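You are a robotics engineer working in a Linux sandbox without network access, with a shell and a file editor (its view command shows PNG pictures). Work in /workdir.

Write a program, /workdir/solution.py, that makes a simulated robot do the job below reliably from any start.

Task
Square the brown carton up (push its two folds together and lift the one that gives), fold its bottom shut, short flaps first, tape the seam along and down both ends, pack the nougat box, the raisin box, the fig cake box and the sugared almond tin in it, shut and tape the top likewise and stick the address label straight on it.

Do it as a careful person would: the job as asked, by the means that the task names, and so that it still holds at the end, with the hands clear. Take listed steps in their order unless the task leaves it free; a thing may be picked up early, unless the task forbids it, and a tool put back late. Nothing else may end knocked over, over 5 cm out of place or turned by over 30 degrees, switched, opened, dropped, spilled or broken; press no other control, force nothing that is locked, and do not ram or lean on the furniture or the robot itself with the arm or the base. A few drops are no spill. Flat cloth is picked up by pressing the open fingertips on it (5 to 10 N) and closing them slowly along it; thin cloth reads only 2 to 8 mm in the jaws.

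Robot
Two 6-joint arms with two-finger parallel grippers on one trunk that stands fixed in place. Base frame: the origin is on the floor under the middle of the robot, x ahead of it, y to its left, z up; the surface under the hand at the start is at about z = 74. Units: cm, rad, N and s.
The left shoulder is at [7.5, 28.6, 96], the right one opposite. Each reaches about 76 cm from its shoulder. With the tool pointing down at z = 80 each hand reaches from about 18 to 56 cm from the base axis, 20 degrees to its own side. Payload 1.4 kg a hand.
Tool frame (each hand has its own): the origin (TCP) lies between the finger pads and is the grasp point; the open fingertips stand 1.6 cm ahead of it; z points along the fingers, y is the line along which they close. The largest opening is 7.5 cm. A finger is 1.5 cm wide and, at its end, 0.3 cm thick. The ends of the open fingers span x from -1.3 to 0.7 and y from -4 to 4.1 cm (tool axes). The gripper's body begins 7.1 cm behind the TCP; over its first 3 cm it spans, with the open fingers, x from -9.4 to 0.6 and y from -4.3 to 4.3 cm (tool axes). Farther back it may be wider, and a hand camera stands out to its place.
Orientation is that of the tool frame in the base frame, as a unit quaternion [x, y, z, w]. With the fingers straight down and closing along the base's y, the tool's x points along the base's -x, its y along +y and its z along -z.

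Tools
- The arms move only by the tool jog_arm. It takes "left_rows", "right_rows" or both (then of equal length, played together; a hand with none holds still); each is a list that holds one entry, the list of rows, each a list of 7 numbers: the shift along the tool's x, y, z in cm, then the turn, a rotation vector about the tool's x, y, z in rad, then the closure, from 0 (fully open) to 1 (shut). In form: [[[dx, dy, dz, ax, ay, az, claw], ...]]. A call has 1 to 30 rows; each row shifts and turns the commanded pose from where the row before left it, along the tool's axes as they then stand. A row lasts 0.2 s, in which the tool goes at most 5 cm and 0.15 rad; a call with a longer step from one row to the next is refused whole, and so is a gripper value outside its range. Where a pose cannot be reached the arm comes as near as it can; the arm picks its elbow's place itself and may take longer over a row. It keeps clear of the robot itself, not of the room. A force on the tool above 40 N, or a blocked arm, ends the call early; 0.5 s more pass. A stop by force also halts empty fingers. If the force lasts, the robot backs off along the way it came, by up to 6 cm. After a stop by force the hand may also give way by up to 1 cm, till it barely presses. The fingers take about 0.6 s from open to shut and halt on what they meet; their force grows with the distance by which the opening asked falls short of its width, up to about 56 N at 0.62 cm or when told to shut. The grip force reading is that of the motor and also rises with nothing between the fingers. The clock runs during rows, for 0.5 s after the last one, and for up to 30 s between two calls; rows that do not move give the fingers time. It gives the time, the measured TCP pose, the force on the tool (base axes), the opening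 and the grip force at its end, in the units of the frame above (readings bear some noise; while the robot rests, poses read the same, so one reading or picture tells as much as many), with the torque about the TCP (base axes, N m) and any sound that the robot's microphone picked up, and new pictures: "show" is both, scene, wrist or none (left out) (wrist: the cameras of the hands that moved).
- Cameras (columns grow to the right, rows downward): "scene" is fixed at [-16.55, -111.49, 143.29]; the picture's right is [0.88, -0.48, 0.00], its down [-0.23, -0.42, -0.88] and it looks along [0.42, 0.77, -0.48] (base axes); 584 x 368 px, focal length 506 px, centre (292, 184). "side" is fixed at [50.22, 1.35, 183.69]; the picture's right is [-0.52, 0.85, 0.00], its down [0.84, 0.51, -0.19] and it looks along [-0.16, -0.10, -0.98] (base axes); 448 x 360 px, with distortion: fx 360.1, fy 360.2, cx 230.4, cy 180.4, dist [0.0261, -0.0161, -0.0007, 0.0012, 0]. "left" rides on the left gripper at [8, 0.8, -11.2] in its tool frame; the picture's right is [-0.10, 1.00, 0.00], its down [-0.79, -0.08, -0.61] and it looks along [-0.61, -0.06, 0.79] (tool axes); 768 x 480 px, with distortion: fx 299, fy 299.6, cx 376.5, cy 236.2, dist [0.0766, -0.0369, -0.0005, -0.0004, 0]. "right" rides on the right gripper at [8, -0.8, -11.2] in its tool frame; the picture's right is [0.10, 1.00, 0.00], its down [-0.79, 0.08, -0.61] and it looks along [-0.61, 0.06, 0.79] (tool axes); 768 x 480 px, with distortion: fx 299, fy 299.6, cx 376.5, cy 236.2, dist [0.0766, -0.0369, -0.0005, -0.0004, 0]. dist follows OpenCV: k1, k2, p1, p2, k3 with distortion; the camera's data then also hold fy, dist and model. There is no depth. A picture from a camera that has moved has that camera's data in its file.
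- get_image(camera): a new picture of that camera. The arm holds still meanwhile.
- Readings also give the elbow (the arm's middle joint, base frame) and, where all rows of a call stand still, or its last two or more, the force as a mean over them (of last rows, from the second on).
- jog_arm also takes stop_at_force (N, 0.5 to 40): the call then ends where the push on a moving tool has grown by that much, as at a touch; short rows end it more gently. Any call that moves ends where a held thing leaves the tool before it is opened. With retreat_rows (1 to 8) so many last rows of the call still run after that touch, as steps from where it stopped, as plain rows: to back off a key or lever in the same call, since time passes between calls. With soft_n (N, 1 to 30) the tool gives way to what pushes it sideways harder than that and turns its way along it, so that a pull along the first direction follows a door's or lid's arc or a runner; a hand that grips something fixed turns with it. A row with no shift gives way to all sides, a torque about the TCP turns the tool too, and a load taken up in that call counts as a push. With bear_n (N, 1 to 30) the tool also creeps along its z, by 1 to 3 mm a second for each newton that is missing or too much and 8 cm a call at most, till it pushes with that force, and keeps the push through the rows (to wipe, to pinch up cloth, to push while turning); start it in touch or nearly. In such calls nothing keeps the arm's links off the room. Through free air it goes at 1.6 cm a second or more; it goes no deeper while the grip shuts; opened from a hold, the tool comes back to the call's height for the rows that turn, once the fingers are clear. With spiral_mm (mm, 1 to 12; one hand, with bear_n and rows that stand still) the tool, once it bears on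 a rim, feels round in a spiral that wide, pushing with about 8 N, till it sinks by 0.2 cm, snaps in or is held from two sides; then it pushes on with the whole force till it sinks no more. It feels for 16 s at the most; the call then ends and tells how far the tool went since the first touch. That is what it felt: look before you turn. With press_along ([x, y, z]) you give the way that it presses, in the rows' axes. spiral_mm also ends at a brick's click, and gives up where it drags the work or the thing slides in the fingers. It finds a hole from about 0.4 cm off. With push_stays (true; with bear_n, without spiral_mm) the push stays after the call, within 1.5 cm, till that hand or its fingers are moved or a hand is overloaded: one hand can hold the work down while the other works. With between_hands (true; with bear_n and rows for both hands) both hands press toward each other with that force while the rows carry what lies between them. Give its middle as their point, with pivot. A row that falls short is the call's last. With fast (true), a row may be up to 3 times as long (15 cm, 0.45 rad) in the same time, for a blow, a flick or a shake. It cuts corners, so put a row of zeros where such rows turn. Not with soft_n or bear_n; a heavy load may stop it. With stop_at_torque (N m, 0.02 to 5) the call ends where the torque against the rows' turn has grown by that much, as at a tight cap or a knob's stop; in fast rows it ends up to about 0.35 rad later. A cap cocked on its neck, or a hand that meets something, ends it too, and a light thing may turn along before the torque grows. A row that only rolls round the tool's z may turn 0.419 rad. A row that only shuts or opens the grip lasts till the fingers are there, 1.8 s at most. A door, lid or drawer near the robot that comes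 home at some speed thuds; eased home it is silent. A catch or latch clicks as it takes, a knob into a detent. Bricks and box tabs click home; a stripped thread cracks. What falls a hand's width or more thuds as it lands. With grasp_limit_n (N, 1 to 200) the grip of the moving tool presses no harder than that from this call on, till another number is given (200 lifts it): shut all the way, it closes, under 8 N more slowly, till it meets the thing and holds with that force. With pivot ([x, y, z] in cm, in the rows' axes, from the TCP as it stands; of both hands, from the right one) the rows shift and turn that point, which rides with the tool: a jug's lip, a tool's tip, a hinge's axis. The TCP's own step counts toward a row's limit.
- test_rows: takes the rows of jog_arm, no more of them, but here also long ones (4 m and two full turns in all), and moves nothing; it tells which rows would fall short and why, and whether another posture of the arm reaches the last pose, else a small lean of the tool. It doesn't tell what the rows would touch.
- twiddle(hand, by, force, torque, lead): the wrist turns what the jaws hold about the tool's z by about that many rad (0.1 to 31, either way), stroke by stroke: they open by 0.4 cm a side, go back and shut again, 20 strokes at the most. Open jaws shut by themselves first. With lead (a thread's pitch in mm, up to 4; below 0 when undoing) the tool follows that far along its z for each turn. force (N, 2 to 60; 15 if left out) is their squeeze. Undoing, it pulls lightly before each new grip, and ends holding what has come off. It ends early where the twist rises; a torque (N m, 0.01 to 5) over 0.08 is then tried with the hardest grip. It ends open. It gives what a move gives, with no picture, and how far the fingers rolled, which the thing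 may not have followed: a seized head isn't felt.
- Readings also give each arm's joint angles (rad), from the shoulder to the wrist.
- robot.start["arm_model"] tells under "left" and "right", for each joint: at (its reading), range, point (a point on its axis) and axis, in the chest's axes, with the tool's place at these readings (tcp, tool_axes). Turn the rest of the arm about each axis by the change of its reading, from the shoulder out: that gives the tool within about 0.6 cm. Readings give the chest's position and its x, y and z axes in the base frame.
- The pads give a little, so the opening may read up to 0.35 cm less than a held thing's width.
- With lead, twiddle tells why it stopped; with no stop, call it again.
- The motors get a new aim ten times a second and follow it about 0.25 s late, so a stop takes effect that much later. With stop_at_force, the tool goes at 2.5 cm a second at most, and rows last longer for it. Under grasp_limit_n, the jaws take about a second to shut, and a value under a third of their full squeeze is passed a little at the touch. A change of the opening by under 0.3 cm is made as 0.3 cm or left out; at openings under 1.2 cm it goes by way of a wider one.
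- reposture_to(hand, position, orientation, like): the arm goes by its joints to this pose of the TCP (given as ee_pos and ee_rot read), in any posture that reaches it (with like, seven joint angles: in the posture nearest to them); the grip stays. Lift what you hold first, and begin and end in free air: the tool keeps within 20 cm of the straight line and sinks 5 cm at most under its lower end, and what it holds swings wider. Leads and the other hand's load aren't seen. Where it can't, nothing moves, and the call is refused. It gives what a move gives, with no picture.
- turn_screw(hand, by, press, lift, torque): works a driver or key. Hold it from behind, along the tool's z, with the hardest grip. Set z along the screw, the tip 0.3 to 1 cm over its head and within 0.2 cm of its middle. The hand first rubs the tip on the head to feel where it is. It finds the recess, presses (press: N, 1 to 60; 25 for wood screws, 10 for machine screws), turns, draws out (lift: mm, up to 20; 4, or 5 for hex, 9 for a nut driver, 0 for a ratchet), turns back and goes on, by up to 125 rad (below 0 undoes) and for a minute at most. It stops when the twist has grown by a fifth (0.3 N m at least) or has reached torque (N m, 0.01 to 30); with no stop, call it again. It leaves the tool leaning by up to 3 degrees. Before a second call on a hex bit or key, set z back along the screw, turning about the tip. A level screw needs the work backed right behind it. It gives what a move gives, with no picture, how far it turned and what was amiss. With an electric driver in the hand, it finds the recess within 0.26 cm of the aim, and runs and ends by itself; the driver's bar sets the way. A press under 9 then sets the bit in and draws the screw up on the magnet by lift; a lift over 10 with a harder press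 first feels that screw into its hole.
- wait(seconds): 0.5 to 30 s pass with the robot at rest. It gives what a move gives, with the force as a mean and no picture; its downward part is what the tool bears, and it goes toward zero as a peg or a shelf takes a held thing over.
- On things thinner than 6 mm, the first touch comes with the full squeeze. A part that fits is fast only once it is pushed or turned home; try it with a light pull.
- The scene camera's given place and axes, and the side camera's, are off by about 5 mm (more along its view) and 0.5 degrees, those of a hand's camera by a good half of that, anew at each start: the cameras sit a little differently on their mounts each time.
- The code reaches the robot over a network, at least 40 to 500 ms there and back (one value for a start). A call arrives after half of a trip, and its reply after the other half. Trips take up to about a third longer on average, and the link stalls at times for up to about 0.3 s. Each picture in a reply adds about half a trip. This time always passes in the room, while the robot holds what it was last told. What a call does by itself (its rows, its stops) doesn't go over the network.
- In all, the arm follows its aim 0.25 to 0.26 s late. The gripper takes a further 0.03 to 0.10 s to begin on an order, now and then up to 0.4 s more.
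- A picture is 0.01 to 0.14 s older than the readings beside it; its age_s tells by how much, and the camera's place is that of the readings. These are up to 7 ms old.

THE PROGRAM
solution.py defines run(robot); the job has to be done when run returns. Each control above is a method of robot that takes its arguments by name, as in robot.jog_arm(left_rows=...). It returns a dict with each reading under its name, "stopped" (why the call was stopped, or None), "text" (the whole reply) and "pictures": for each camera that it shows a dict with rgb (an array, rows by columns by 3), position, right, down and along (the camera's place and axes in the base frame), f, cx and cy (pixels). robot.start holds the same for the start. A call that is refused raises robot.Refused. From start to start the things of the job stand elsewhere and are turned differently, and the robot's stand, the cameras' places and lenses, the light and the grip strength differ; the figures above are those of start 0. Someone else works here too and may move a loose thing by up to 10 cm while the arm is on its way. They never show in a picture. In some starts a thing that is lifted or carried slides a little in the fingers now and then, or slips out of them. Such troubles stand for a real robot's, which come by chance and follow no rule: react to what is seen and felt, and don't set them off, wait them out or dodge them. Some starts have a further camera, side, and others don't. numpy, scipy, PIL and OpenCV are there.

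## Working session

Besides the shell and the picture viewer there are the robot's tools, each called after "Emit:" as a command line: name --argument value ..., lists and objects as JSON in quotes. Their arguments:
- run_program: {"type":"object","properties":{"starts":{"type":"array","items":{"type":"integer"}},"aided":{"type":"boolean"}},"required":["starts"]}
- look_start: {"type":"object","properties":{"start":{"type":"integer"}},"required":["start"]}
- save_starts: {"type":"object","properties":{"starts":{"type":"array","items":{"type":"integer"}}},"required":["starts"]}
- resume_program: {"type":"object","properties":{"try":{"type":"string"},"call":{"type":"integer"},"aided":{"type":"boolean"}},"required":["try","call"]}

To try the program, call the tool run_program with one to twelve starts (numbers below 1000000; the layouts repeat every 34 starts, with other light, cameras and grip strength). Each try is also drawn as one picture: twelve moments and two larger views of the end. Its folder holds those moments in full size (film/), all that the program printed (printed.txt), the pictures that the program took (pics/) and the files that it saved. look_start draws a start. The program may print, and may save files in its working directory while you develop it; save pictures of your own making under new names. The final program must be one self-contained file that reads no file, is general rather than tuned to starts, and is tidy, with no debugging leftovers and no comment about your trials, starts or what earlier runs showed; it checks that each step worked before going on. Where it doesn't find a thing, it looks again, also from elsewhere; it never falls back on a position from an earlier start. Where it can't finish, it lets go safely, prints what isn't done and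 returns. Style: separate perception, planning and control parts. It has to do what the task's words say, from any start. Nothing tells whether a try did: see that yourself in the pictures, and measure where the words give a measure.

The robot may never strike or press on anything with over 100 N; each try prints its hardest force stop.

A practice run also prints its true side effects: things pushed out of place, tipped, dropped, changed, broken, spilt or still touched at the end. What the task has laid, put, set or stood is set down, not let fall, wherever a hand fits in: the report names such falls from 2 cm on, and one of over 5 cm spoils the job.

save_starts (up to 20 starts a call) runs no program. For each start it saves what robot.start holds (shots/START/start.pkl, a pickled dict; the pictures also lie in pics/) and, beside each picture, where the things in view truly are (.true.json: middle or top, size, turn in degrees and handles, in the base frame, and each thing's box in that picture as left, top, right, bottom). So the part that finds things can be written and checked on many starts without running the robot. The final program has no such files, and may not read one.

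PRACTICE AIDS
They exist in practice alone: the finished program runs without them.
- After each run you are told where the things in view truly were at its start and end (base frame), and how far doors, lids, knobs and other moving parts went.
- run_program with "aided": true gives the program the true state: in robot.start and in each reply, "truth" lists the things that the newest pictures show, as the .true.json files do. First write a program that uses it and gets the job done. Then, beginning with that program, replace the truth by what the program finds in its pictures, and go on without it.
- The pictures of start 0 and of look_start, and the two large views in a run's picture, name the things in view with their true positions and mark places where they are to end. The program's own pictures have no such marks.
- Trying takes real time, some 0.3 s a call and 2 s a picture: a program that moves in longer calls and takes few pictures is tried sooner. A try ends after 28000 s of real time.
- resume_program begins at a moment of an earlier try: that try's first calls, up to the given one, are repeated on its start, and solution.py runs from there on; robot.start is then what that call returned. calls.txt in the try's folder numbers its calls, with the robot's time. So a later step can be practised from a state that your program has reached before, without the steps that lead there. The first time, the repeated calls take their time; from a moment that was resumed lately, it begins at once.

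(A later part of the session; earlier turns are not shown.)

```bash
cd /workdir; cat src/a_geometry.py src/b_arms.py src/c_shapes.py
```

```text
"""Squares a flat carton up, folds and tapes its bottom, packs four goods in it, shuts and tapes it and labels it."""
import math
from functools import partial

import cv2
import numpy as np
from scipy import ndimage
from scipy.spatial.transform import Rotation

# ======================================================================================================================
# Geometry (cm; degrees, save for joint angles and rotation vectors)
# ======================================================================================================================
X, Y, Z = np.eye(3)
TABLE = 74.0
HANDS = ('left', 'right')


def vec(*a):
    return np.array(a, float)


def norm(v):
    return np.linalg.norm(v, axis=-1)


def unit(v):
    v = np.asarray(v, float)
    return v / np.maximum(norm(v), 1e-9)[..., None]


def cos_sin(degrees):
    return math.cos(math.radians(degrees)), math.sin(math.radians(degrees))


def from_rotvec(v):
    return cv2.Rodrigues(np.array(v, float))[0]


def rotvec(R):
    return Rotation.from_matrix(R).as_rotvec()


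def rot(axis, degrees):
    return from_rotvec(axis * math.radians(degrees))


def wrap(degrees, period=360.0):
    return (degrees + period / 2) % period - period / 2


def heading(v):
    return math.degrees(math.atan2(v[1], v[0]))


def ramp(v, low, high):
    return np.clip((v - low) / (high - low), 0, 1)


def aim(z, x_hint):
    """Orientation with the given z axis and its x axis as near to the hint as can be."""
    z = unit(z)
    x = unit(x_hint - z * (x_hint @ z))
    return np.column_stack([x, np.cross(z, x), z])


def down(yaw=0.0, tilt=0.0):
    """Tool facing yaw with the fingers down, then swung forward by tilt."""
    return rot(Z, yaw) @ rot(Y, -tilt) @ np.diag([-1.0, 1.0, -1.0])


class Pose:
    """A rigid transform."""

    def __init__(self, p=(0, 0, 0), R=None):
        self.p = np.array(p, float)
        self.R = np.eye(3) if R is None else R

    def __matmul__(self, other):
        if isinstance(other, Pose):
            return Pose(self.R @ other.p + self.p, self.R @ other.R)
        return np.asarray(other, float) @ self.R.T + self.p

    @property
    def yaw(self):
        return heading(self.R[:, 0])

    def inv(self):
        return Pose(-self.R.T @ self.p, self.R.T)

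    def shifted(self, d):
        return Pose(self.p + d, self.R)

    def ahead(self, distance):
        return self.shifted(self.R[:, 2] * distance)

    def spun(self, degrees):
        """Turned about its own z axis."""
        return Pose(self.p, self.R @ rot(Z, degrees))

    def nudged(self, v):
        """Shifted by v[:3] and turned about its origin by the rotation vector v[3:], both in the outer axes."""
        return Pose(self.p + v[:3], from_rotvec(v[3:]) @ self.R)

    def toward(self, other, t):
        return Pose(self.p + (other.p - self.p) * t, self.R @ from_rotvec(rotvec(self.R.T @ other.R) * t))

    def gap(self, other):
        """Distance (cm) and angle (rad) to another pose."""
        return norm(other.p - self.p), norm(rotvec(self.R.T @ other.R))


def on_table(x, y, yaw=0.0):
    return Pose((x, y, TABLE), rot(Z, yaw))


def unit_prism(sides):
    """Face normals and offsets of a box or drum that spans -1 to 1, and its edges: their ends and their two faces."""
    turn = np.arange(sides) * 2 * math.pi / sides
    reach = math.sqrt(2) if sides == 4 else 1.0
    corners = reach * np.c_[np.cos(turn - math.pi / sides), np.sin(turn - math.pi / sides), 0 * turn]
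    normals = np.r_[np.c_[np.cos(turn), np.sin(turn), 0 * turn], [Z, -Z]]
    ends, faces = [], []
    for i, (a, b) in enumerate(zip(corners, np.roll(corners, -1, 0))):
        ends += [(a + Z, b + Z), (a - Z, b - Z), (b - Z, b + Z)]
        faces += [(i, sides), (i, sides + 1), (i, (i + 1) % sides)]
    return normals, np.r_[np.full(sides, reach * math.cos(math.pi / sides)), 1, 1], np.array(ends), np.array(faces)


BOX, DRUM = unit_prism(4), unit_prism(16)


class Block:
    """A box or an upright drum, with the name of its colour if it is to be looked for."""

    def __init__(self, pose, size, paint=None, form=BOX):
        self.pose, self.half, self.paint, self.form = pose, np.array(size, float) / 2, paint, form

    def local(self, points):
        return (points - self.pose.p) @ self.pose.R

    def distance(self, points):
        d = abs(self.local(points)) - self.half
        return norm(np.maximum(d, 0)) + np.minimum(d.max(-1), 0)

    def entry(self, eye, points):
        """Where the rays from the eye through the points enter it, as a share of the way to them; inf if they miss."""
        normals, offsets = self.form[:2]
        start = self.local(eye) / self.half
        closing = (self.local(points) / self.half - start) @ normals.T
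        share = (offsets - normals @ start) / np.where(abs(closing) < 1e-9, 1e-9, closing)
        enter, leave = np.where(closing < -1e-9, share, 0).max(1), np.where(closing < -1e-9, np.inf, share).min(1)
        return np.where(enter < leave, enter, np.inf)


# ======================================================================================================================
# The arms' build
# ======================================================================================================================
ARM_BASE = {'left': vec(6, 30, 96), 'right': vec(6, -30, 96)}
UPPER_ARM, FOREARM, FOREARM_BEND = 26.4, math.hypot(24.5, 6.0), math.atan2(6.0, 24.5)
JOINT_LOW = vec(-2.58, -1.53, 0.04, -1.53, -1.53, -2.05)
JOINT_HIGH = vec(2.58, 2.05, 3.05, 1.53, 1.53, 2.05)
JOINT_STIFFNESS = vec(80, 80, 80, 10, 10, 10) * 100
WRIST = vec(-4.4, 0, -16.63)
TIP = vec(-0.25, 0, 1.6)
FULL_GAP = 7.5


def solve_arm(hand, pose):
    """Joint angles (yaw, three pitches, side swing, roll) for a tool pose, and their least margin to a limit."""
    base = ARM_BASE[hand]
    wrist = pose @ WRIST
    yaw = math.atan2(wrist[1] - base[1], wrist[0] - base[0])
    c, s = math.cos(yaw), math.sin(yaw)
    M = np.array([[c, s, 0], [-s, c, 0], [0, 0, 1]]) @ pose.R * (-1, 1, -1)
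    pitch, roll = math.atan2(M[0, 2], M[2, 2]), math.atan2(M[1, 0], M[1, 1])
    swing = -math.asin(min(max(M[1, 2], -1), 1))
    r = math.hypot(*(wrist - base)[:2]) - 2 + 7.4 * math.sin(pitch)
    h = wrist[2] - base[2] + 7.4 * math.cos(pitch)
    span = math.hypot(r, h)
    bend = math.acos(min(max((span ** 2 - UPPER_ARM ** 2 - FOREARM ** 2) / (2 * UPPER_ARM * FOREARM), -1), 1))
    lean = math.atan2(r, h) - math.atan2(FOREARM * math.sin(bend), UPPER_ARM + FOREARM * math.cos(bend))
    elbow = bend + FOREARM_BEND
    q = vec(yaw, lean, elbow, (pitch - lean - elbow + 2 * math.pi) % (2 * math.pi) - math.pi, swing, roll)
    return q, min((q - JOINT_LOW).min(), (JOINT_HIGH - q).min(), (UPPER_ARM + FOREARM - 0.3 - span) / 10)


def joint_axes(hand, q):
    """Axes of the six joints, a point on each, and the tool's pose."""
    R = from_rotvec(Z * q[0])
    side, out = R[:, 1], R[:, 0]
    shoulder = ARM_BASE[hand] + 2 * out
    elbow = shoulder + UPPER_ARM * (out * math.sin(q[1]) + Z * math.cos(q[1]))
    a = q[1] + q[2] - FOREARM_BEND
    joint4 = elbow + FOREARM * (out * math.sin(a) + Z * math.cos(a))
    R = R @ from_rotvec(Y * (q[1] + q[2] + q[3] - math.pi))
    wrist, swing_axis = joint4 - 7.4 * R[:, 2], R[:, 0]
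    R = R @ from_rotvec(X * q[4]) @ from_rotvec(Z * q[5])
    return (np.array([Z, side, side, side, swing_axis, R[:, 2]]),
            np.array([ARM_BASE[hand], shoulder, elbow, joint4, wrist, wrist]), Pose(wrist, R * (-1, 1, -1)) @ Pose(-WRIST))


def tool_pose(hand, q):
    return joint_axes(hand, q)[2]


def turns(axis, angles):
    """Rotation matrices about a base axis (0, 1 or 2) for many angles."""
    i, j = (axis + 1) % 3, (axis + 2) % 3
    R = np.zeros((len(angles), 3, 3))
    R[:, axis, axis], R[:, i, i], R[:, j, j] = 1, np.cos(angles), np.cos(angles)
    R[:, j, i], R[:, i, j] = np.sin(angles), -np.sin(angles)
    return R


def hand_balls(gap):
    """Balls (x, y, z, radius, in tool axes) that cover the gripper and, last, its camera."""
    finger = [(-0.25, 0.15, 1.1, 0.6), (-0.4, 0.3, -0.3, 0.9), (-2, 0.3, -0.6, 0.7), (-0.6, 0.6, -2.6, 1.1),
              (-3.6, 0.6, -2.6, 1.0), (-0.7, 1.0, -5.2, 1.3), (-3.5, 1.0, -5.2, 1.3), (-6, 0.9, -4.7, 1.2), (-8.4, 1.0, -6, 1.2)]
    body = [(x, y, -8.3, 1.7) for x in (-0.9, -4.4, -7.9) for y in (-2.9, 0, 2.9)]
    rest = [(-4.4, 0, -12, 3.1), (0.5, 0, -12.3, 1.2), (4.2, 0, -12.3, 1.2), (8.4, 0, -12, 2.1)]
    fingers = [(x, side * (y + gap / 2), z, r) for x, y, z, r in finger for side in (1, -1)]
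    return np.array([(-4.4, 0, -10, 3.0)] + fingers + body + rest, float)


def arm_balls(hand, q, own):
    """Centres (n, m, 3) and radii (m) of balls that cover what rides on the tool and the arm, for n postures."""
    q = np.atleast_2d(q)
    R = turns(2, q[:, 0])
    out = R[:, :, 0]
    way = lambda a: out * np.sin(a)[:, None] + Z * np.cos(a)[:, None]
    elbow = ARM_BASE[hand] + 2 * out + UPPER_ARM * way(q[:, 1])
    joint4 = elbow + FOREARM * way(q[:, 1] + q[:, 2] - FOREARM_BEND)
    R = R @ turns(1, q[:, 1:4].sum(1) - math.pi)
    wrist = joint4 - 7.4 * R[:, :, 2]
    links = [wrist, wrist + 5.6 * R[:, :, 0], joint4, 0.7 * joint4 + 0.3 * elbow, 0.4 * joint4 + 0.6 * elbow, elbow]
    R = R @ turns(0, q[:, 4]) @ turns(2, q[:, 5]) * (-1, 1, -1)
    tool = wrist[:, None] + (own[:, :3] - WRIST) @ R.transpose(0, 2, 1)
    return np.concatenate([tool, np.stack(links, 1)], 1), np.r_[own[:, 3], 4.2, 4.2, 5.2, 3.6, 3.8, 5.0]


def arm_blocks(hand, tool, gap):
    """Blocks that cover an arm, for what it hides in a picture."""
    _, shoulder, elbow, joint4, wrist, _ = joint_axes(hand, solve_arm(hand, tool)[0])[1]
    links = [(ARM_BASE[hand] - 10 * Z, shoulder, 9), (shoulder, elbow, 9), (elbow, joint4, 9), (joint4, wrist, 9),
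             (wrist, tool @ vec(-4.4, 0, -11), 7)]
    blocks = [Block(Pose((a + b) / 2, aim(b - a, X + 0.1 * Y)), (d, d, norm(b - a) + 6), form=DRUM) for a, b, d in links]
    parts = [((-4.4, 0, -8.2), (10.4, 10.4, 3.2))]
    for x, z, wide, thick, long in ((-0.6, 0.4, 2.4, 0.9, 2.6), (-1.6, -2, 4.4, 1.7, 2.4), (-3.8, -5, 9, 2.7, 3.8)):
        parts += [((x, side * (gap + thick - 0.1) / 2, z), (wide, thick, long)) for side in (1, -1)]
    return blocks + [Block(tool @ Pose(at), size) for at, size in parts]


# ======================================================================================================================
# The things' shapes
# ======================================================================================================================
LENGTH, WIDTH, HEIGHT, FLAP, BOARD = 22.0, 15.0, 9.6, 7.5, 0.35
HINGE_DROP = 0.4
TIN = 'sugared almond tin'
GOODS = {'nougat box': ((13.0, 5.2, 2.4), 'red'), 'fig cake box': ((8.0, 5.0, 3.0), 'green'),
         'raisin box': ((8.5, 5.0, 3.6), 'purple'), TIN: ((5.2, 5.2, 5.8), 'tin')}
LABEL, FEEDER_HEIGHT = (11.4, 7.6), 7.5


def carton_blocks(middle, shear=0.0, upper=(0, 0, 0, 0), lower=(0, 0, 0, 0)):
    """Walls and flaps about the carton's middle (x along it); flaps at +x, +y, -x and -y, their angles inward."""
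    c, s = cos_sin(shear)
    blocks = []
    for i in range(4):
        long = i % 2
        spine = Pose(vec(-s, c, 0) * WIDTH / 2, rot(Z, 90)) if long else Pose(X * LENGTH / 2, rot(Z, shear))
        wall = middle.spun(180 * (i // 2)) @ spine @ Pose(X * BOARD / 2)
        span, height = (LENGTH, HEIGHT) if long else (WIDTH, HEIGHT - 2 * HINGE_DROP)
        blocks.append(Block(wall, (BOARD, span, height), 'brown'))
        for side, angles in ((1, upper), (-1, lower)):
            hinge = wall @ Pose(Z * side * height / 2, rot(Y, -side * angles[i]))
            blocks.append(Block(hinge @ Pose(Z * side * FLAP / 2), (BOARD, span - (0 if long else 1.0), FLAP), 'brown'))
    return blocks


def lying(frame, shear):
    """The middle of the carton that lies on a long wall; the frame stands under that wall's right fold, x along it."""
    c, s = cos_sin(shear)
    return frame @ Pose((0, (LENGTH - WIDTH * s) / 2, BOARD + WIDTH * c / 2), np.array([Z, X, Y]))


def goods_blocks(name, foot):
    size, paint = GOODS[name]
    return [Block(foot @ Pose(Z * size[2] / 2), size, paint, DRUM if paint == 'tin' else BOX)]


def label_blocks(middle):
    return [Block(middle, (*LABEL, 0.02), 'white')]


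def feeder_blocks(foot):
    """The feeder with its label, from the table under the label's middle; the label comes out along -x."""
    return [*label_blocks(foot @ Pose(Z * FEEDER_HEIGHT)), Block(foot @ Pose((2.95, 0, 3.8)), (10.9, 11.7, 7.1), 'dark')]


def gun_blocks(roller):
    """The tape gun about its roller's middle: x from the handle to the roller, y to the blade's side."""
    return [Block(roller @ Pose((-10.3, 6.2, 0)), (10.3, 10.3, 5.0), 'reel', DRUM),
            Block(roller @ Pose((-22.55, 4.4, 0.1)), (12.2, 2.0, 3.0), 'red'),
            Block(roller @ Pose((-0.6, 0.8, 0)), (3.6, 4.2, 5.4))]


def table_blocks(corner):
    """The table's top from its near left corner on, with covers on its far and right sides, which are not looked for."""
    return [Block(corner @ Pose((22, -52, -0.2)), (44, 104, 0.4), 'wood'),
            Block(corner @ Pose((44, -52, -0.2)), (2, 106, 0.9)), Block(corner @ Pose((22, -104, -0.2)), (46, 2, 0.9))]


def poster_blocks(foot):
    """The instruction board, from the middle of its lower edge."""
    return [Block(foot @ Pose(R=rot(Y, -60.8)) @ Pose((15.1, 0, -0.1)), (30.2, 42.3, 0.3), 'paper')]
```

```bash
cd /workdir; cat src/d_vision.py src/e_world.py
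```

```text
# ======================================================================================================================
# Perception: pictures, and shapes fitted to their edges
# ======================================================================================================================
TABLE_TINT = vec(0.155, 0.25, 5.1)
PAINTS = {
    'brown': lambda a, b, v: (ramp(a + b, 0.48, 0.68), ramp(b - 1.3 * a, -0.2, -0.08), ramp(a, 0.1, 0.2)),
    'tape': lambda a, b, v: (ramp(b, 0.6, 0.8), ramp(a, 0.33, 0.43), ramp(v, 3.4, 3.8)),
    'reel': lambda a, b, v: (ramp(a + b, 0.9, 1.25), ramp(a, 0.3, 0.42)),
    'red': lambda a, b, v: (ramp(a - b, 0.2, 0.55), ramp(b, -0.15, 0.0)),
    'purple': lambda a, b, v: (ramp(a - b, 0.1, 0.5), ramp(b, 0.1, -0.15)),
    'green': lambda a, b, v: (ramp(b - a, 0.2, 0.5), ramp(a, 0.12, -0.1)),
    'gold': lambda a, b, v: (ramp(b - a, 0.25, 0.55), ramp(a, 0.05, 0.15), ramp(a, 0.44, 0.36)),
    'tin': lambda a, b, v: (np.maximum(np.prod(PAINTS['gold'](a, b, v), 0), ramp(b, 0.0, -0.25) * ramp(a, 0.12, -0.05)),),
    'white': lambda a, b, v: (ramp(v, 4.4, 5.1), ramp(a + b, 0.36, 0.22)),
    'paper': lambda a, b, v: (ramp(v, 4.4, 4.9), ramp(a + b, 0.38, 0.28), ramp(a + b, 0.05, 0.15)),
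    'wood': lambda a, b, v: (ramp(v, 4.2, 4.7), ramp(a + b, 0.68, 0.5), ramp(a + b, 0.24, 0.34)),
    'dark': lambda a, b, v: (ramp(v, 4.75, 4.25), ramp(abs(a) + abs(b), 0.5, 0.3)),
}
PRINTED = ('red', 'purple', 'green', 'tin', 'white')


class View:
    """A picture with its camera's model and given pose, and the colours in it."""

    def __init__(self, name, picture):
        self.name = name
        u, _, vt = np.linalg.svd(np.column_stack([picture['right'], picture['down'], picture['along']]))
        self.pose = Pose(picture['position'], u @ vt)
        self.f = vec(picture['f'], picture.get('fy', picture['f']))
        self.c = vec(picture['cx'], picture['cy'])
        self.dist = np.array(picture.get('dist', np.zeros(5)), float)
        log = np.log(cv2.GaussianBlur(np.asarray(picture['rgb'], np.float32), (0, 0), 0.8) + 4)
        self.tint = np.dstack([log[..., 0] - log[..., 1], log[..., 1] - log[..., 2], log.mean(2)])
        self.size = vec(*log.shape[1::-1])
        self.cast, self.paints, self.arms, self.arm_depth = np.zeros(3), {}, [], None

    def project(self, points, pose):
        """Pixels of the points; those behind the camera or far off its axis get -1000."""
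        c = (points - pose.p) @ pose.R
        n = c[..., :2] / np.maximum(c[..., 2:], 1e-6)
        bad = (c[..., 2] < 1.0) | ((n ** 2).sum(-1) > 2.4)
        n[bad] = 0
        k1, k2, p1, p2, k3 = self.dist
        x, y = n[..., 0], n[..., 1]
        r2 = x * x + y * y
        gain = 1 + r2 * (k1 + r2 * (k2 + r2 * k3))
        uv = np.stack([x * gain + 2 * p1 * x * y + p2 * (r2 + 2 * x * x),
                       y * gain + p1 * (r2 + 2 * y * y) + 2 * p2 * x * y], -1) * self.f + self.c
        uv[bad] = -1000
        return uv

    def rays(self, uv, pose):
        K = np.array([[self.f[0], 0, self.c[0]], [0, self.f[1], self.c[1]], [0, 0, 1]])
        n = cv2.undistortPoints(np.array(uv, float).reshape(-1, 1, 2), K, self.dist).reshape(-1, 2)
        return unit(np.c_[n, np.ones(len(n))] @ pose.R.T)

    def inside(self, uv, border=4):
        return ((uv > border) & (uv < self.size - 1 - border)).all(-1)

    def paint(self, name):
        """How surely each pixel has that colour, from 0 to 1; print on it is filled in."""
        if name not in self.paints:
            share = np.minimum.reduce(PAINTS[name](*np.moveaxis(self.tint - self.cast, 2, 0))).astype(np.float32)
            if name in PRINTED:
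                share = cv2.morphologyEx(share, cv2.MORPH_CLOSE, np.ones((7, 7) if self.name in HANDS else (3, 3), np.uint8))
            self.paints[name] = share
        return self.paints[name]

    def hidden(self, uv, distance):
        """Whether an arm may stand at these pixels, nearer than the distance."""
        cell = 6
        if self.arm_depth is None:
            grid = np.stack(np.meshgrid(*(np.arange(cell / 2, n + cell, cell) for n in self.size)), -1)
            ahead = self.pose.p + self.rays(grid, self.pose)
            depth = np.min([np.full(len(ahead), np.inf)] + [block.entry(self.pose.p, ahead) for block in self.arms], 0)
            self.arm_depth = ndimage.minimum_filter(depth.reshape(grid.shape[:2]), 2)
        at = (np.clip(uv, 0, self.size - 1) / cell).astype(int)
        return self.arm_depth[at[..., 1], at[..., 0]] < distance


def pick(image, uv):
    """The image's values at the pixels."""
    flat = uv.reshape(-1, 2).astype(np.float32)
    rows = np.resize(flat, (len(flat) // 1024 + 1, 1024, 2))
    values = cv2.remap(image, rows, None, cv2.INTER_LINEAR, borderMode=cv2.BORDER_REPLICATE)
    return values.reshape(-1, *image.shape[2:])[:len(flat)].reshape(*uv.shape[:-1], *image.shape[2:])


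class Outline:
    """Short pieces of the painted blocks' edges that show from an eye; the outer ones have another colour beyond them."""

    def __init__(self, blocks, eye):
        pieces = [(i, *piece) for i, block in enumerate(blocks) if block.paint for piece in self.pieces(block, eye)]
        self.owner, self.ends, outer = (np.array(column) for column in zip(*pieces))
        ends = self.place(blocks)
        middle = ends.mean(1)
        across = unit(np.cross(ends[:, 1] - ends[:, 0], middle - eye))
        centres = np.array([block.pose.p for block in blocks])[self.owner]
        outward = across * np.sign(((middle - centres) * across).sum(1))[:, None]
        distance = norm(middle - eye)
        shown = np.min([block.entry(eye, middle) for block in blocks], 0) > 1 - 0.25 / distance
        paints = np.array([block.paint or '' for block in blocks])[self.owner]
        beyond = middle + outward * (0.2 + 0.004 * distance[:, None])
        for block in blocks:
            outer &= (paints != block.paint) | np.isinf(block.entry(eye, beyond))
        self.owner, self.ends, self.outer, self.outward, self.paints = (
            column[shown] for column in (self.owner, self.ends, outer, outward, paints))

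    @staticmethod
    def pieces(block, eye):
        normals, offsets, ends, faces = block.form
        facing = (normals @ (block.local(eye) / block.half) > offsets)[faces].sum(1)
        creased = block.half.min() > 0.5 and block.form is BOX
        for (a, b), count in zip(ends * block.half, facing):
            if norm(b - a) > 0.6 and (count == 1 or count == 2 and creased):
                cuts = np.linspace(a, b, math.ceil(norm(b - a) / (2.2 if block.half.max() > 6.6 else 1.3)) + 1)
                for piece in zip(cuts, cuts[1:]):
                    yield piece, count == 1

    def place(self, blocks):
        R, p = np.array([block.pose.R for block in blocks]), np.array([block.pose.p for block in blocks])
        return self.ends @ R[self.owner].transpose(0, 2, 1) + p[self.owner, None]


class Edges:
    """For each piece of outline in a view: how the unknowns move it across itself, and the likeliest edges beside it."""
    CHOICES = 4

    def __init__(self, view, scenes, mix, widest):
        """scenes: the blocks and the camera's pose as believed, then with one unknown changed each; mix weighs these."""
        blocks, pose = scenes[0]
        outline = Outline(blocks, pose.p)
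        points = outline.place(blocks)
        ends, middle = view.project(points, pose), points.mean(1)
        uv, along, distance = ends.mean(1), ends[:, 1] - ends[:, 0], norm(middle - pose.p)
        normal = unit(along[:, ::-1] * (1, -1))
        normal *= np.sign(((view.project(middle + 0.1 * outline.outward, pose) - view.project(middle, pose)) * normal).sum(1))[:, None]
        moved = np.array([view.project(outline.place(b), p).mean(1) for b, p in scenes[1:]]) - uv
        keep = view.inside(ends).all(1) & ~view.hidden(uv, distance + 1) & (norm(along) > 1.5) & (abs(moved) < 200).all((0, 2))
        self.slope = (moved * normal).sum(-1).T[keep] @ mix
        self.uv, self.along, self.normal, self.distance, self.outer, self.paints, self.owner = (
            column[keep] for column in (uv, along, normal, distance, outline.outer, outline.paints, outline.owner))
        self.noise = np.hypot(1.0, 0.15 * view.f[0] / self.distance)
        self.weight = np.minimum(norm(self.along) / 9, 1) * np.where(self.outer, 1, 0.5)
        self.offsets, self.strengths = np.zeros((2, keep.sum(), self.CHOICES))
        if keep.any():
            self.scan(view, np.minimum(widest * norm(self.slope), 90) + 4 * self.noise)

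    def scan(self, view, reach):
        offsets = np.arange(-math.ceil(reach.max()) - 4.0, math.ceil(reach.max()) + 5)
        line = self.uv[:, None] + self.normal[:, None] * offsets[:, None]
        grid = line[:, :, None] + self.along[:, None, None] * np.linspace(-0.4, 0.4, 5)[:, None]
        share = np.zeros(line.shape[:2])
        for paint in set(self.paints):
            share[self.paints == paint] = pick(view.paint(paint), grid[self.paints == paint]).mean(2)
        change = lambda profile: ndimage.gaussian_filter1d(profile, 1.2, axis=1, order=1) * 3.6
        shade = abs(change(pick(view.tint, grid)[..., 2].mean(2))) * ndimage.maximum_filter1d(share, 5, axis=1)
        strength = np.where(self.outer[:, None], np.tanh(-2 * change(share)) * 0.8 + np.tanh(shade / 0.15) * 0.2, np.tanh(shade / 0.15))
        strength *= view.inside(line) & ~view.hidden(line, self.distance[:, None] + 1) & (abs(offsets) < reach[:, None])
        before, here, after = strength[:, :-2], strength[:, 1:-1], strength[:, 2:]
        peaks = np.where((here > before) & (here >= after) & (here > 0.12), here, 0)
        best = np.argsort(-peaks * (1 - 0.3 * abs(offsets[1:-1]) / reach[:, None]), 1)[:, :self.CHOICES]
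        fine = offsets[1:-1] + 0.5 * (after - before) / np.maximum(2 * here - before - after, 1e-6)
        self.offsets, self.strengths = np.take_along_axis(fine, best, 1), np.take_along_axis(peaks, best, 1)

    def matches(self, guesses, window):
        """For each guess and piece: the offset of the edge that suits it best, and how well that does (0 to 1)."""
        fit = self.strengths * np.exp(-0.5 * ((self.offsets - (guesses @ self.slope.T)[..., None]) / window[:, None]) ** 2)
        best = fit.argmax(-1)
        return self.offsets[np.arange(len(window)), best], np.take_along_axis(fit, best[..., None], -1)[..., 0]


class Fit:
    """The unknowns of a scene that best explain the edges in some views, with their covariance and the evidence."""

    def __init__(self, views, scene, mean, cov, starts=48):
        """scene(unknowns) gives the blocks and the pose of each view's camera; mean and cov are what is known before."""
        root, random = np.linalg.cholesky(cov), np.random.default_rng(0)
        state, steps, n = np.zeros(len(mean)), 0.02 * np.sqrt(np.diag(cov)), len(mean)
        for widest, count in ((2.6, starts), (0.8, starts // 4), (0.1, 1)):
            scenes = [scene(mean + root @ state + change) for change in np.r_[[np.zeros(n)], np.diag(steps)]]
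            self.edges = [Edges(view, [(blocks, poses[i]) for blocks, poses in scenes], root / steps[:, None], widest)
                          for i, view in enumerate(views)]
            guesses = random.normal(size=(count, n)) * widest / 2.6 * np.linspace(0, 1.4, count)[:, None]
            for blur in widest * vec(0.2, 0.14, 0.09, 0.06, 0.035, 0.02, 0.01, 0, 0):
                information, pull, scores = self.terms(guesses, blur)
                guesses = np.linalg.solve(information, (pull - state)[..., None])[..., 0]
            information, _, scores = self.terms(guesses, 0)
            scores -= 0.5 * norm(guesses + state) ** 2
            best = scores.argmax()
            state = state + guesses[best]
        self.mean, self.score, self.surprise = mean + root @ state, scores[best], abs(state).max()
        self.cov = root @ np.linalg.inv(np.eye(n) + (information[best] - np.eye(n)) / 4) @ root.T
        self.found = [e.matches(guesses[best][None], 1.5 * e.noise)[1][0] for e in self.edges]

    def terms(self, guesses, blur):
        """The normal equations and the score of each guess, with the edges matched within a window that wide."""
        count, n = guesses.shape
        information, pull, scores = np.tile(np.eye(n), (count, 1, 1)), np.zeros((count, n)), np.zeros(count)
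        for e in self.edges:
            window = np.hypot(e.noise, blur * norm(e.slope))
            offsets, fit = e.matches(guesses, window)
            weight = fit * e.weight / window ** 2
            information += (e.slope.T * weight[:, None]) @ e.slope
            pull += (weight * offsets) @ e.slope
            scores += fit @ e.weight
        return information, pull, scores

    def support(self, name=None):
        """How much of the thing's outer outline was found, and what share that is of what should show."""
        weights = [e.weight * e.outer * (name is None or self.owners[e.owner] == name) for e in self.edges]
        found = sum(w @ f for w, f in zip(weights, self.found))
        return found, found / max(sum(w.sum() for w in weights), 1e-6)

    def shows(self, name):
        amount, share = self.support(name)
        return amount > 5 and share > 0.42


def search(views, poses, blocks, places, yaws, count=4):
    """Unlike poses (x, y, yaw) at which the tops of the blocks, given about the origin, best suit the colours seen."""
    probes = []
    for block in (block for block in blocks if block.paint):
        lid = Block(block.pose @ Pose(Z * block.half[2]), (*2 * block.half[:2], 0.02), block.paint, block.form)
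        rim = np.array([np.mean(piece, 0) for piece, _ in Outline.pieces(lid, lid.pose @ (500 * Z))])
        rim = rim[::math.ceil(len(rim) / (16 + len(rim) / 4))]
        outward = unit((rim / lid.half) ** (9 if block.form is BOX else 1) * (1, 1, 0))
        probes.append((block.paint, lid.pose @ np.stack([rim - outward * min(1.5, lid.half[:2].min()), rim + outward * 1.8], 1)))
    places = np.c_[places, np.zeros(len(places))]
    middle = probes[0][1].mean((0, 1))
    if norm(middle[:2]) < 3:
        ring = [places + middle + d for d in (0, 1.5 * X, -1.5 * X, 1.5 * Y, -1.5 * Y)]
        seen = [pick(view.paint(probes[0][0]), uv) * view.inside(uv)
                for view, pose in zip(views, poses) for uv in (view.project(points, pose) for points in ring)]
        places = places[np.argsort(-np.sum(seen, 0))[:int(150 + 3 * np.prod(blocks[0].half[:2]))]]
    total, shown = np.zeros((2, len(yaws), len(places)))
    for i, yaw in enumerate(yaws):
        for paint, pairs in probes:
            points = places[:, None, None] + pairs @ rot(Z, yaw).T
            for view, pose in zip(views, poses):
                uv = view.project(points, pose)
                visible = (view.inside(uv) & ~view.hidden(uv, norm(points - pose.p))).all(-1)
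                total[i] += (pick(view.paint(paint), uv) @ (1, -1) * visible).sum(1)
                shown[i] += visible.sum(1)
    scores, found = total / (shown + sum(len(pairs) for _, pairs in probes)), []
    while len(found) < count and scores.max() > (0.5 * found[0][0] if found else 0.05):
        i, j = np.unravel_index(scores.argmax(), scores.shape)
        found.append((scores[i, j], vec(*places[j, :2], yaws[i])))
        scores[np.ix_(abs(wrap(np.array(yaws) - yaws[i])) < 21, norm(places - places[j]) < 4)] = 0
    return [numbers for _, numbers in found]


# ======================================================================================================================
# Perception: where the things are, and how far the hands and cameras are from their readings
# ======================================================================================================================
class Belief:
    """Named groups of numbers with their means and their joint covariance."""

    def __init__(self):
        self.mean, self.cov, self.slots = np.zeros(0), np.zeros((0, 0)), {}

    def __getitem__(self, name):
        return self.mean[self.slots[name]]

    def set(self, name, mean, spread):
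        """Forgets what was known of the group and begins anew."""
        if name not in self.slots or len(self.slots[name]) != len(mean):
            self.slots[name] = np.arange(len(mean)) + len(self.mean)
            self.mean, self.cov = np.pad(self.mean, (0, len(mean))), np.pad(self.cov, (0, len(mean)))
        at = self.slots[name]
        self.mean[at], self.cov[at], self.cov[:, at] = mean, 0, 0
        self.loosen(name, spread)

    def loosen(self, name, spread):
        self.cov[self.slots[name], self.slots[name]] += np.square(spread)

    def spread(self, name):
        return np.sqrt(np.diag(self.cov)[self.slots[name]])

    def rows(self, name, slope=None):
        """The rows that give the group, or a linear function of it, from all the numbers."""
        rows = np.eye(len(self.mean))[self.slots[name]]
        return rows if slope is None else slope @ rows

    def revise(self, rows, before, change, after):
        """A function of the numbers (plus noise) had the covariance before; it has now shifted and has that after."""
        gain = np.linalg.solve(before, rows @ self.cov).T
        self.mean, self.cov = self.mean + gain @ change, self.cov + gain @ (after - before) @ gain.T


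def hand_slope(hand, read):
    """Shift and turn of the tool for a unit of each flaw: six joints' zeros, the arm's foot shifted and tilted."""
    axes, origins, _ = joint_axes(hand, solve_arm(hand, read)[0])
    axes, origins = np.r_[axes, [X, Y]], np.r_[origins, origins[:1], origins[:1]]
    return np.r_[np.c_[np.cross(axes, read.p - origins).T, np.eye(3)], np.c_[axes.T, np.zeros((3, 3))]]


class World:
    """The things on the table, each a shape with some unknown numbers (x, y and yaw first), and the robot's flaws."""
    WOBBLE = vec(0.2, 0.2, 0.2, 0.007, 0.007, 0.007)

    def __init__(self):
        self.belief, self.shapes, self.casts = Belief(), {}, {}
        for name in ('scene', 'side'):
            self.belief.set(name, np.zeros(6), [0.6] * 3 + [0.009] * 3)
        for hand, side in zip(HANDS, (1, -1)):
            self.belief.set(hand + ' camera', np.zeros(6), [0.25] * 3 + [0.005] * 3)
            self.belief.set(hand, np.zeros(11), (0.015, 0.015, 0.015, 0.05, 0.04, 0.05, 0.012, 0.012, 1.3, 1.3, 1.3))
            for x, y, tilt in ((35, 25, 0), (45, 0, 30)):
                rows = self.belief.rows(hand, hand_slope(hand, Pose((x, y * side, 85), down(-20 * side, tilt)))[:3])
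                before, noise = rows @ self.belief.cov @ rows.T, 0.7 ** 2 * np.eye(3)
                self.belief.revise(rows, before, np.zeros(3), before @ np.linalg.solve(before + noise, noise))

    def tool(self, hand, read):
        """Where the tool is when it reads so."""
        return read.nudged(hand_slope(hand, read) @ self.belief[hand])

    def reading(self, hand, pose):
        """What the tool reads when it is there."""
        read = pose
        for _ in range(2):
            read = pose.nudged(-hand_slope(hand, read) @ self.belief[hand])
        return read

    def camera(self, view):
        """The camera's pose, the rows that give its shift and turn from the flaws, and its spread beyond that."""
        if view.name not in HANDS:
            return view.pose.nudged(self.belief[view.name]), self.belief.rows(view.name), self.WOBBLE / 8
        hand, tool = view.name, self.tool(view.name, view.tool)
        pose = tool @ (view.tool.inv() @ view.pose).nudged(self.belief[hand + ' camera'])
        carry = np.eye(6)
        carry[:3, 3:] = np.cross(np.eye(3), pose.p - tool.p).T
        rows = self.belief.rows(hand, carry @ hand_slope(hand, view.tool))
        return pose, rows + self.belief.rows(hand + ' camera', np.kron(np.eye(2), tool.R)), self.WOBBLE

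    def put(self, name, shape, numbers, spread):
        self.shapes[name] = shape
        self.belief.set(name, numbers, spread)

    def place(self, name):
        return on_table(*self.belief[name][:3])

    def blocks_of(self, name, numbers=None):
        numbers = self.belief[name] if numbers is None else numbers
        return self.shapes[name](on_table(*numbers[:3]), *numbers[3:])

    def blocks(self, *save):
        """The blocks of all that stands on the table, save the named things."""
        return [block for name in self.shapes if name not in (*save, 'table') for block in self.blocks_of(name)]

    def balance(self, view):
        """Takes the camera's colour cast from what the view shows of the table."""
        cast = self.casts.get(view.name, np.zeros(3))
        points = np.stack(np.meshgrid(np.arange(30, 70, 1.5), np.arange(-60, 42, 1.5), TABLE), -1).reshape(-1, 3)
        uv = view.project(points, self.camera(view)[0])
        tints = pick(view.tint, uv[view.inside(uv) & ~view.hidden(uv, 999)]) - TABLE_TINT
        for width in (0.2, 0.08):
            bare = (abs((tints - cast)[:, :2].sum(1)) < width) & (tints[:, 2] > -0.5)
            if bare.sum() > 150:
                cast = np.median(tints[bare], 0)
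        view.cast = self.casts[view.name] = cast

    def fit(self, views, names):
        """Fits the named things and the cameras to the views; gives the fit, which learn() takes over."""
        poses, camera_rows, wobbles = zip(*map(self.camera, views))
        cuts = np.cumsum([len(self.belief[name]) for name in names] + [6] * len(views))
        rows = np.vstack([self.belief.rows(name) for name in names] + list(camera_rows))
        mean = np.concatenate([self.belief[name] for name in names] + [np.zeros(6 * len(views))])
        cov = rows @ self.belief.cov @ rows.T + np.diag(np.concatenate([np.full(cuts[len(names) - 1], 0.01), *wobbles]) ** 2)
        rest = [Block(b.pose, 2 * b.half, None, b.form) for b in self.blocks(*names)]
        built = {}

        def scene(numbers):
            groups = np.split(numbers, cuts[:-1])
            keys = [(name, *group) for name, group in zip(names, groups)]
            built.update({key: self.blocks_of(key[0], key[1:]) for key in keys if key not in built})
            return [b for key in keys for b in built[key]] + rest, [p.nudged(v) for p, v in zip(poses, groups[len(names):])]

        fit = Fit(views, scene, mean, cov)
        fit.owners = np.array([name for name in names for _ in self.blocks_of(name)])
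        fit.numbers = dict(zip(names, np.split(fit.mean, cuts)))
        fit.revision = rows, cov, fit.mean - mean, fit.cov
        return fit

    def learn(self, fit):
        self.belief.revise(*fit.revision)

    def spare(self, points):
        """How far the points lie within the table's near and left edges."""
        return ((self.place('table').inv() @ points)[..., :2] * (1, -1)).min(-1)

    def places(self, name):
        """The places, a centimetre apart, where the thing may be."""
        grid = np.stack(np.meshgrid(np.arange(14.0, 92), np.arange(-85.0, 70), TABLE + 1), -1).reshape(-1, 3)
        if name == 'table':
            return grid[(grid[:, 0] < 45) & (grid[:, 1] > 20), :2]
        if 'table' in self.shapes:
            grid = grid[self.spare(grid) > 0]
        for block in self.blocks(name):
            grid = grid[block.distance(grid) > 1]
        return grid[:, :2]

    def find(self, views, name):
        """Looks for a thing all over the table; True if it is there."""
        shape, likeness, yaws, twins = LOOKS[name]
        spread = (1.5, 1.5, 1.0 if len(yaws) == 1 else 6.0)
        tries = []
        for numbers in search(views, [self.camera(view)[0] for view in views], likeness(on_table(0, 0)), self.places(name), yaws):
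            for twin in twins:
                self.put(name, shape, numbers + (0, 0, twin), spread)
                tries.append((self.fit(views, [name]), numbers + (0, 0, twin)))
        tries = [(fit, numbers) for fit, numbers in tries if fit.shows(name)]
        self.shapes.pop(name, None)
        if tries:
            fit, numbers = max(tries, key=lambda tried: tried[0].score * tried[0].support(name)[1])
            self.put(name, shape, numbers, spread)
            self.learn(fit)
            self.last = fit
        return bool(tries)


def flat_carton(middle):
    return carton_blocks(lying(middle @ Pose(Y * -3.5), 88), 88)


def lying_gun(reel):
    return gun_blocks(reel @ Pose((10.3, -6.2, 2.9)))


def flat_likeness(middle):
    return [Block(middle @ Pose(Z * 0.5), (24.4, 37.2, 1), 'brown')]


def tin_likeness(foot):
    size = GOODS[TIN][0]
    return [Block(foot @ Pose(Z * size[2] / 2), size, 'gold', DRUM)]


# For each thing: its shape, the likeness that is searched for, the yaws to try, and turns that leave the likeness alike.
LOOKS = {
    'carton': (flat_carton, flat_likeness, range(-90, 90, 6), (0, 180)),
    'table': (table_blocks, table_blocks, [0], [0]),
    'gun': (lying_gun, lying_gun, range(-180, 180, 10), [0]),
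    'poster': (poster_blocks, poster_blocks, range(-24, 25, 6), [0]),
    'feeder': (feeder_blocks, feeder_blocks, range(-180, 180, 12), [0]),
    **{name: (partial(goods_blocks, name), partial(goods_blocks, name), range(-90, 90, 12), [0]) for name in GOODS},
    TIN: (partial(goods_blocks, TIN), tin_likeness, [0], [0]),
}
```

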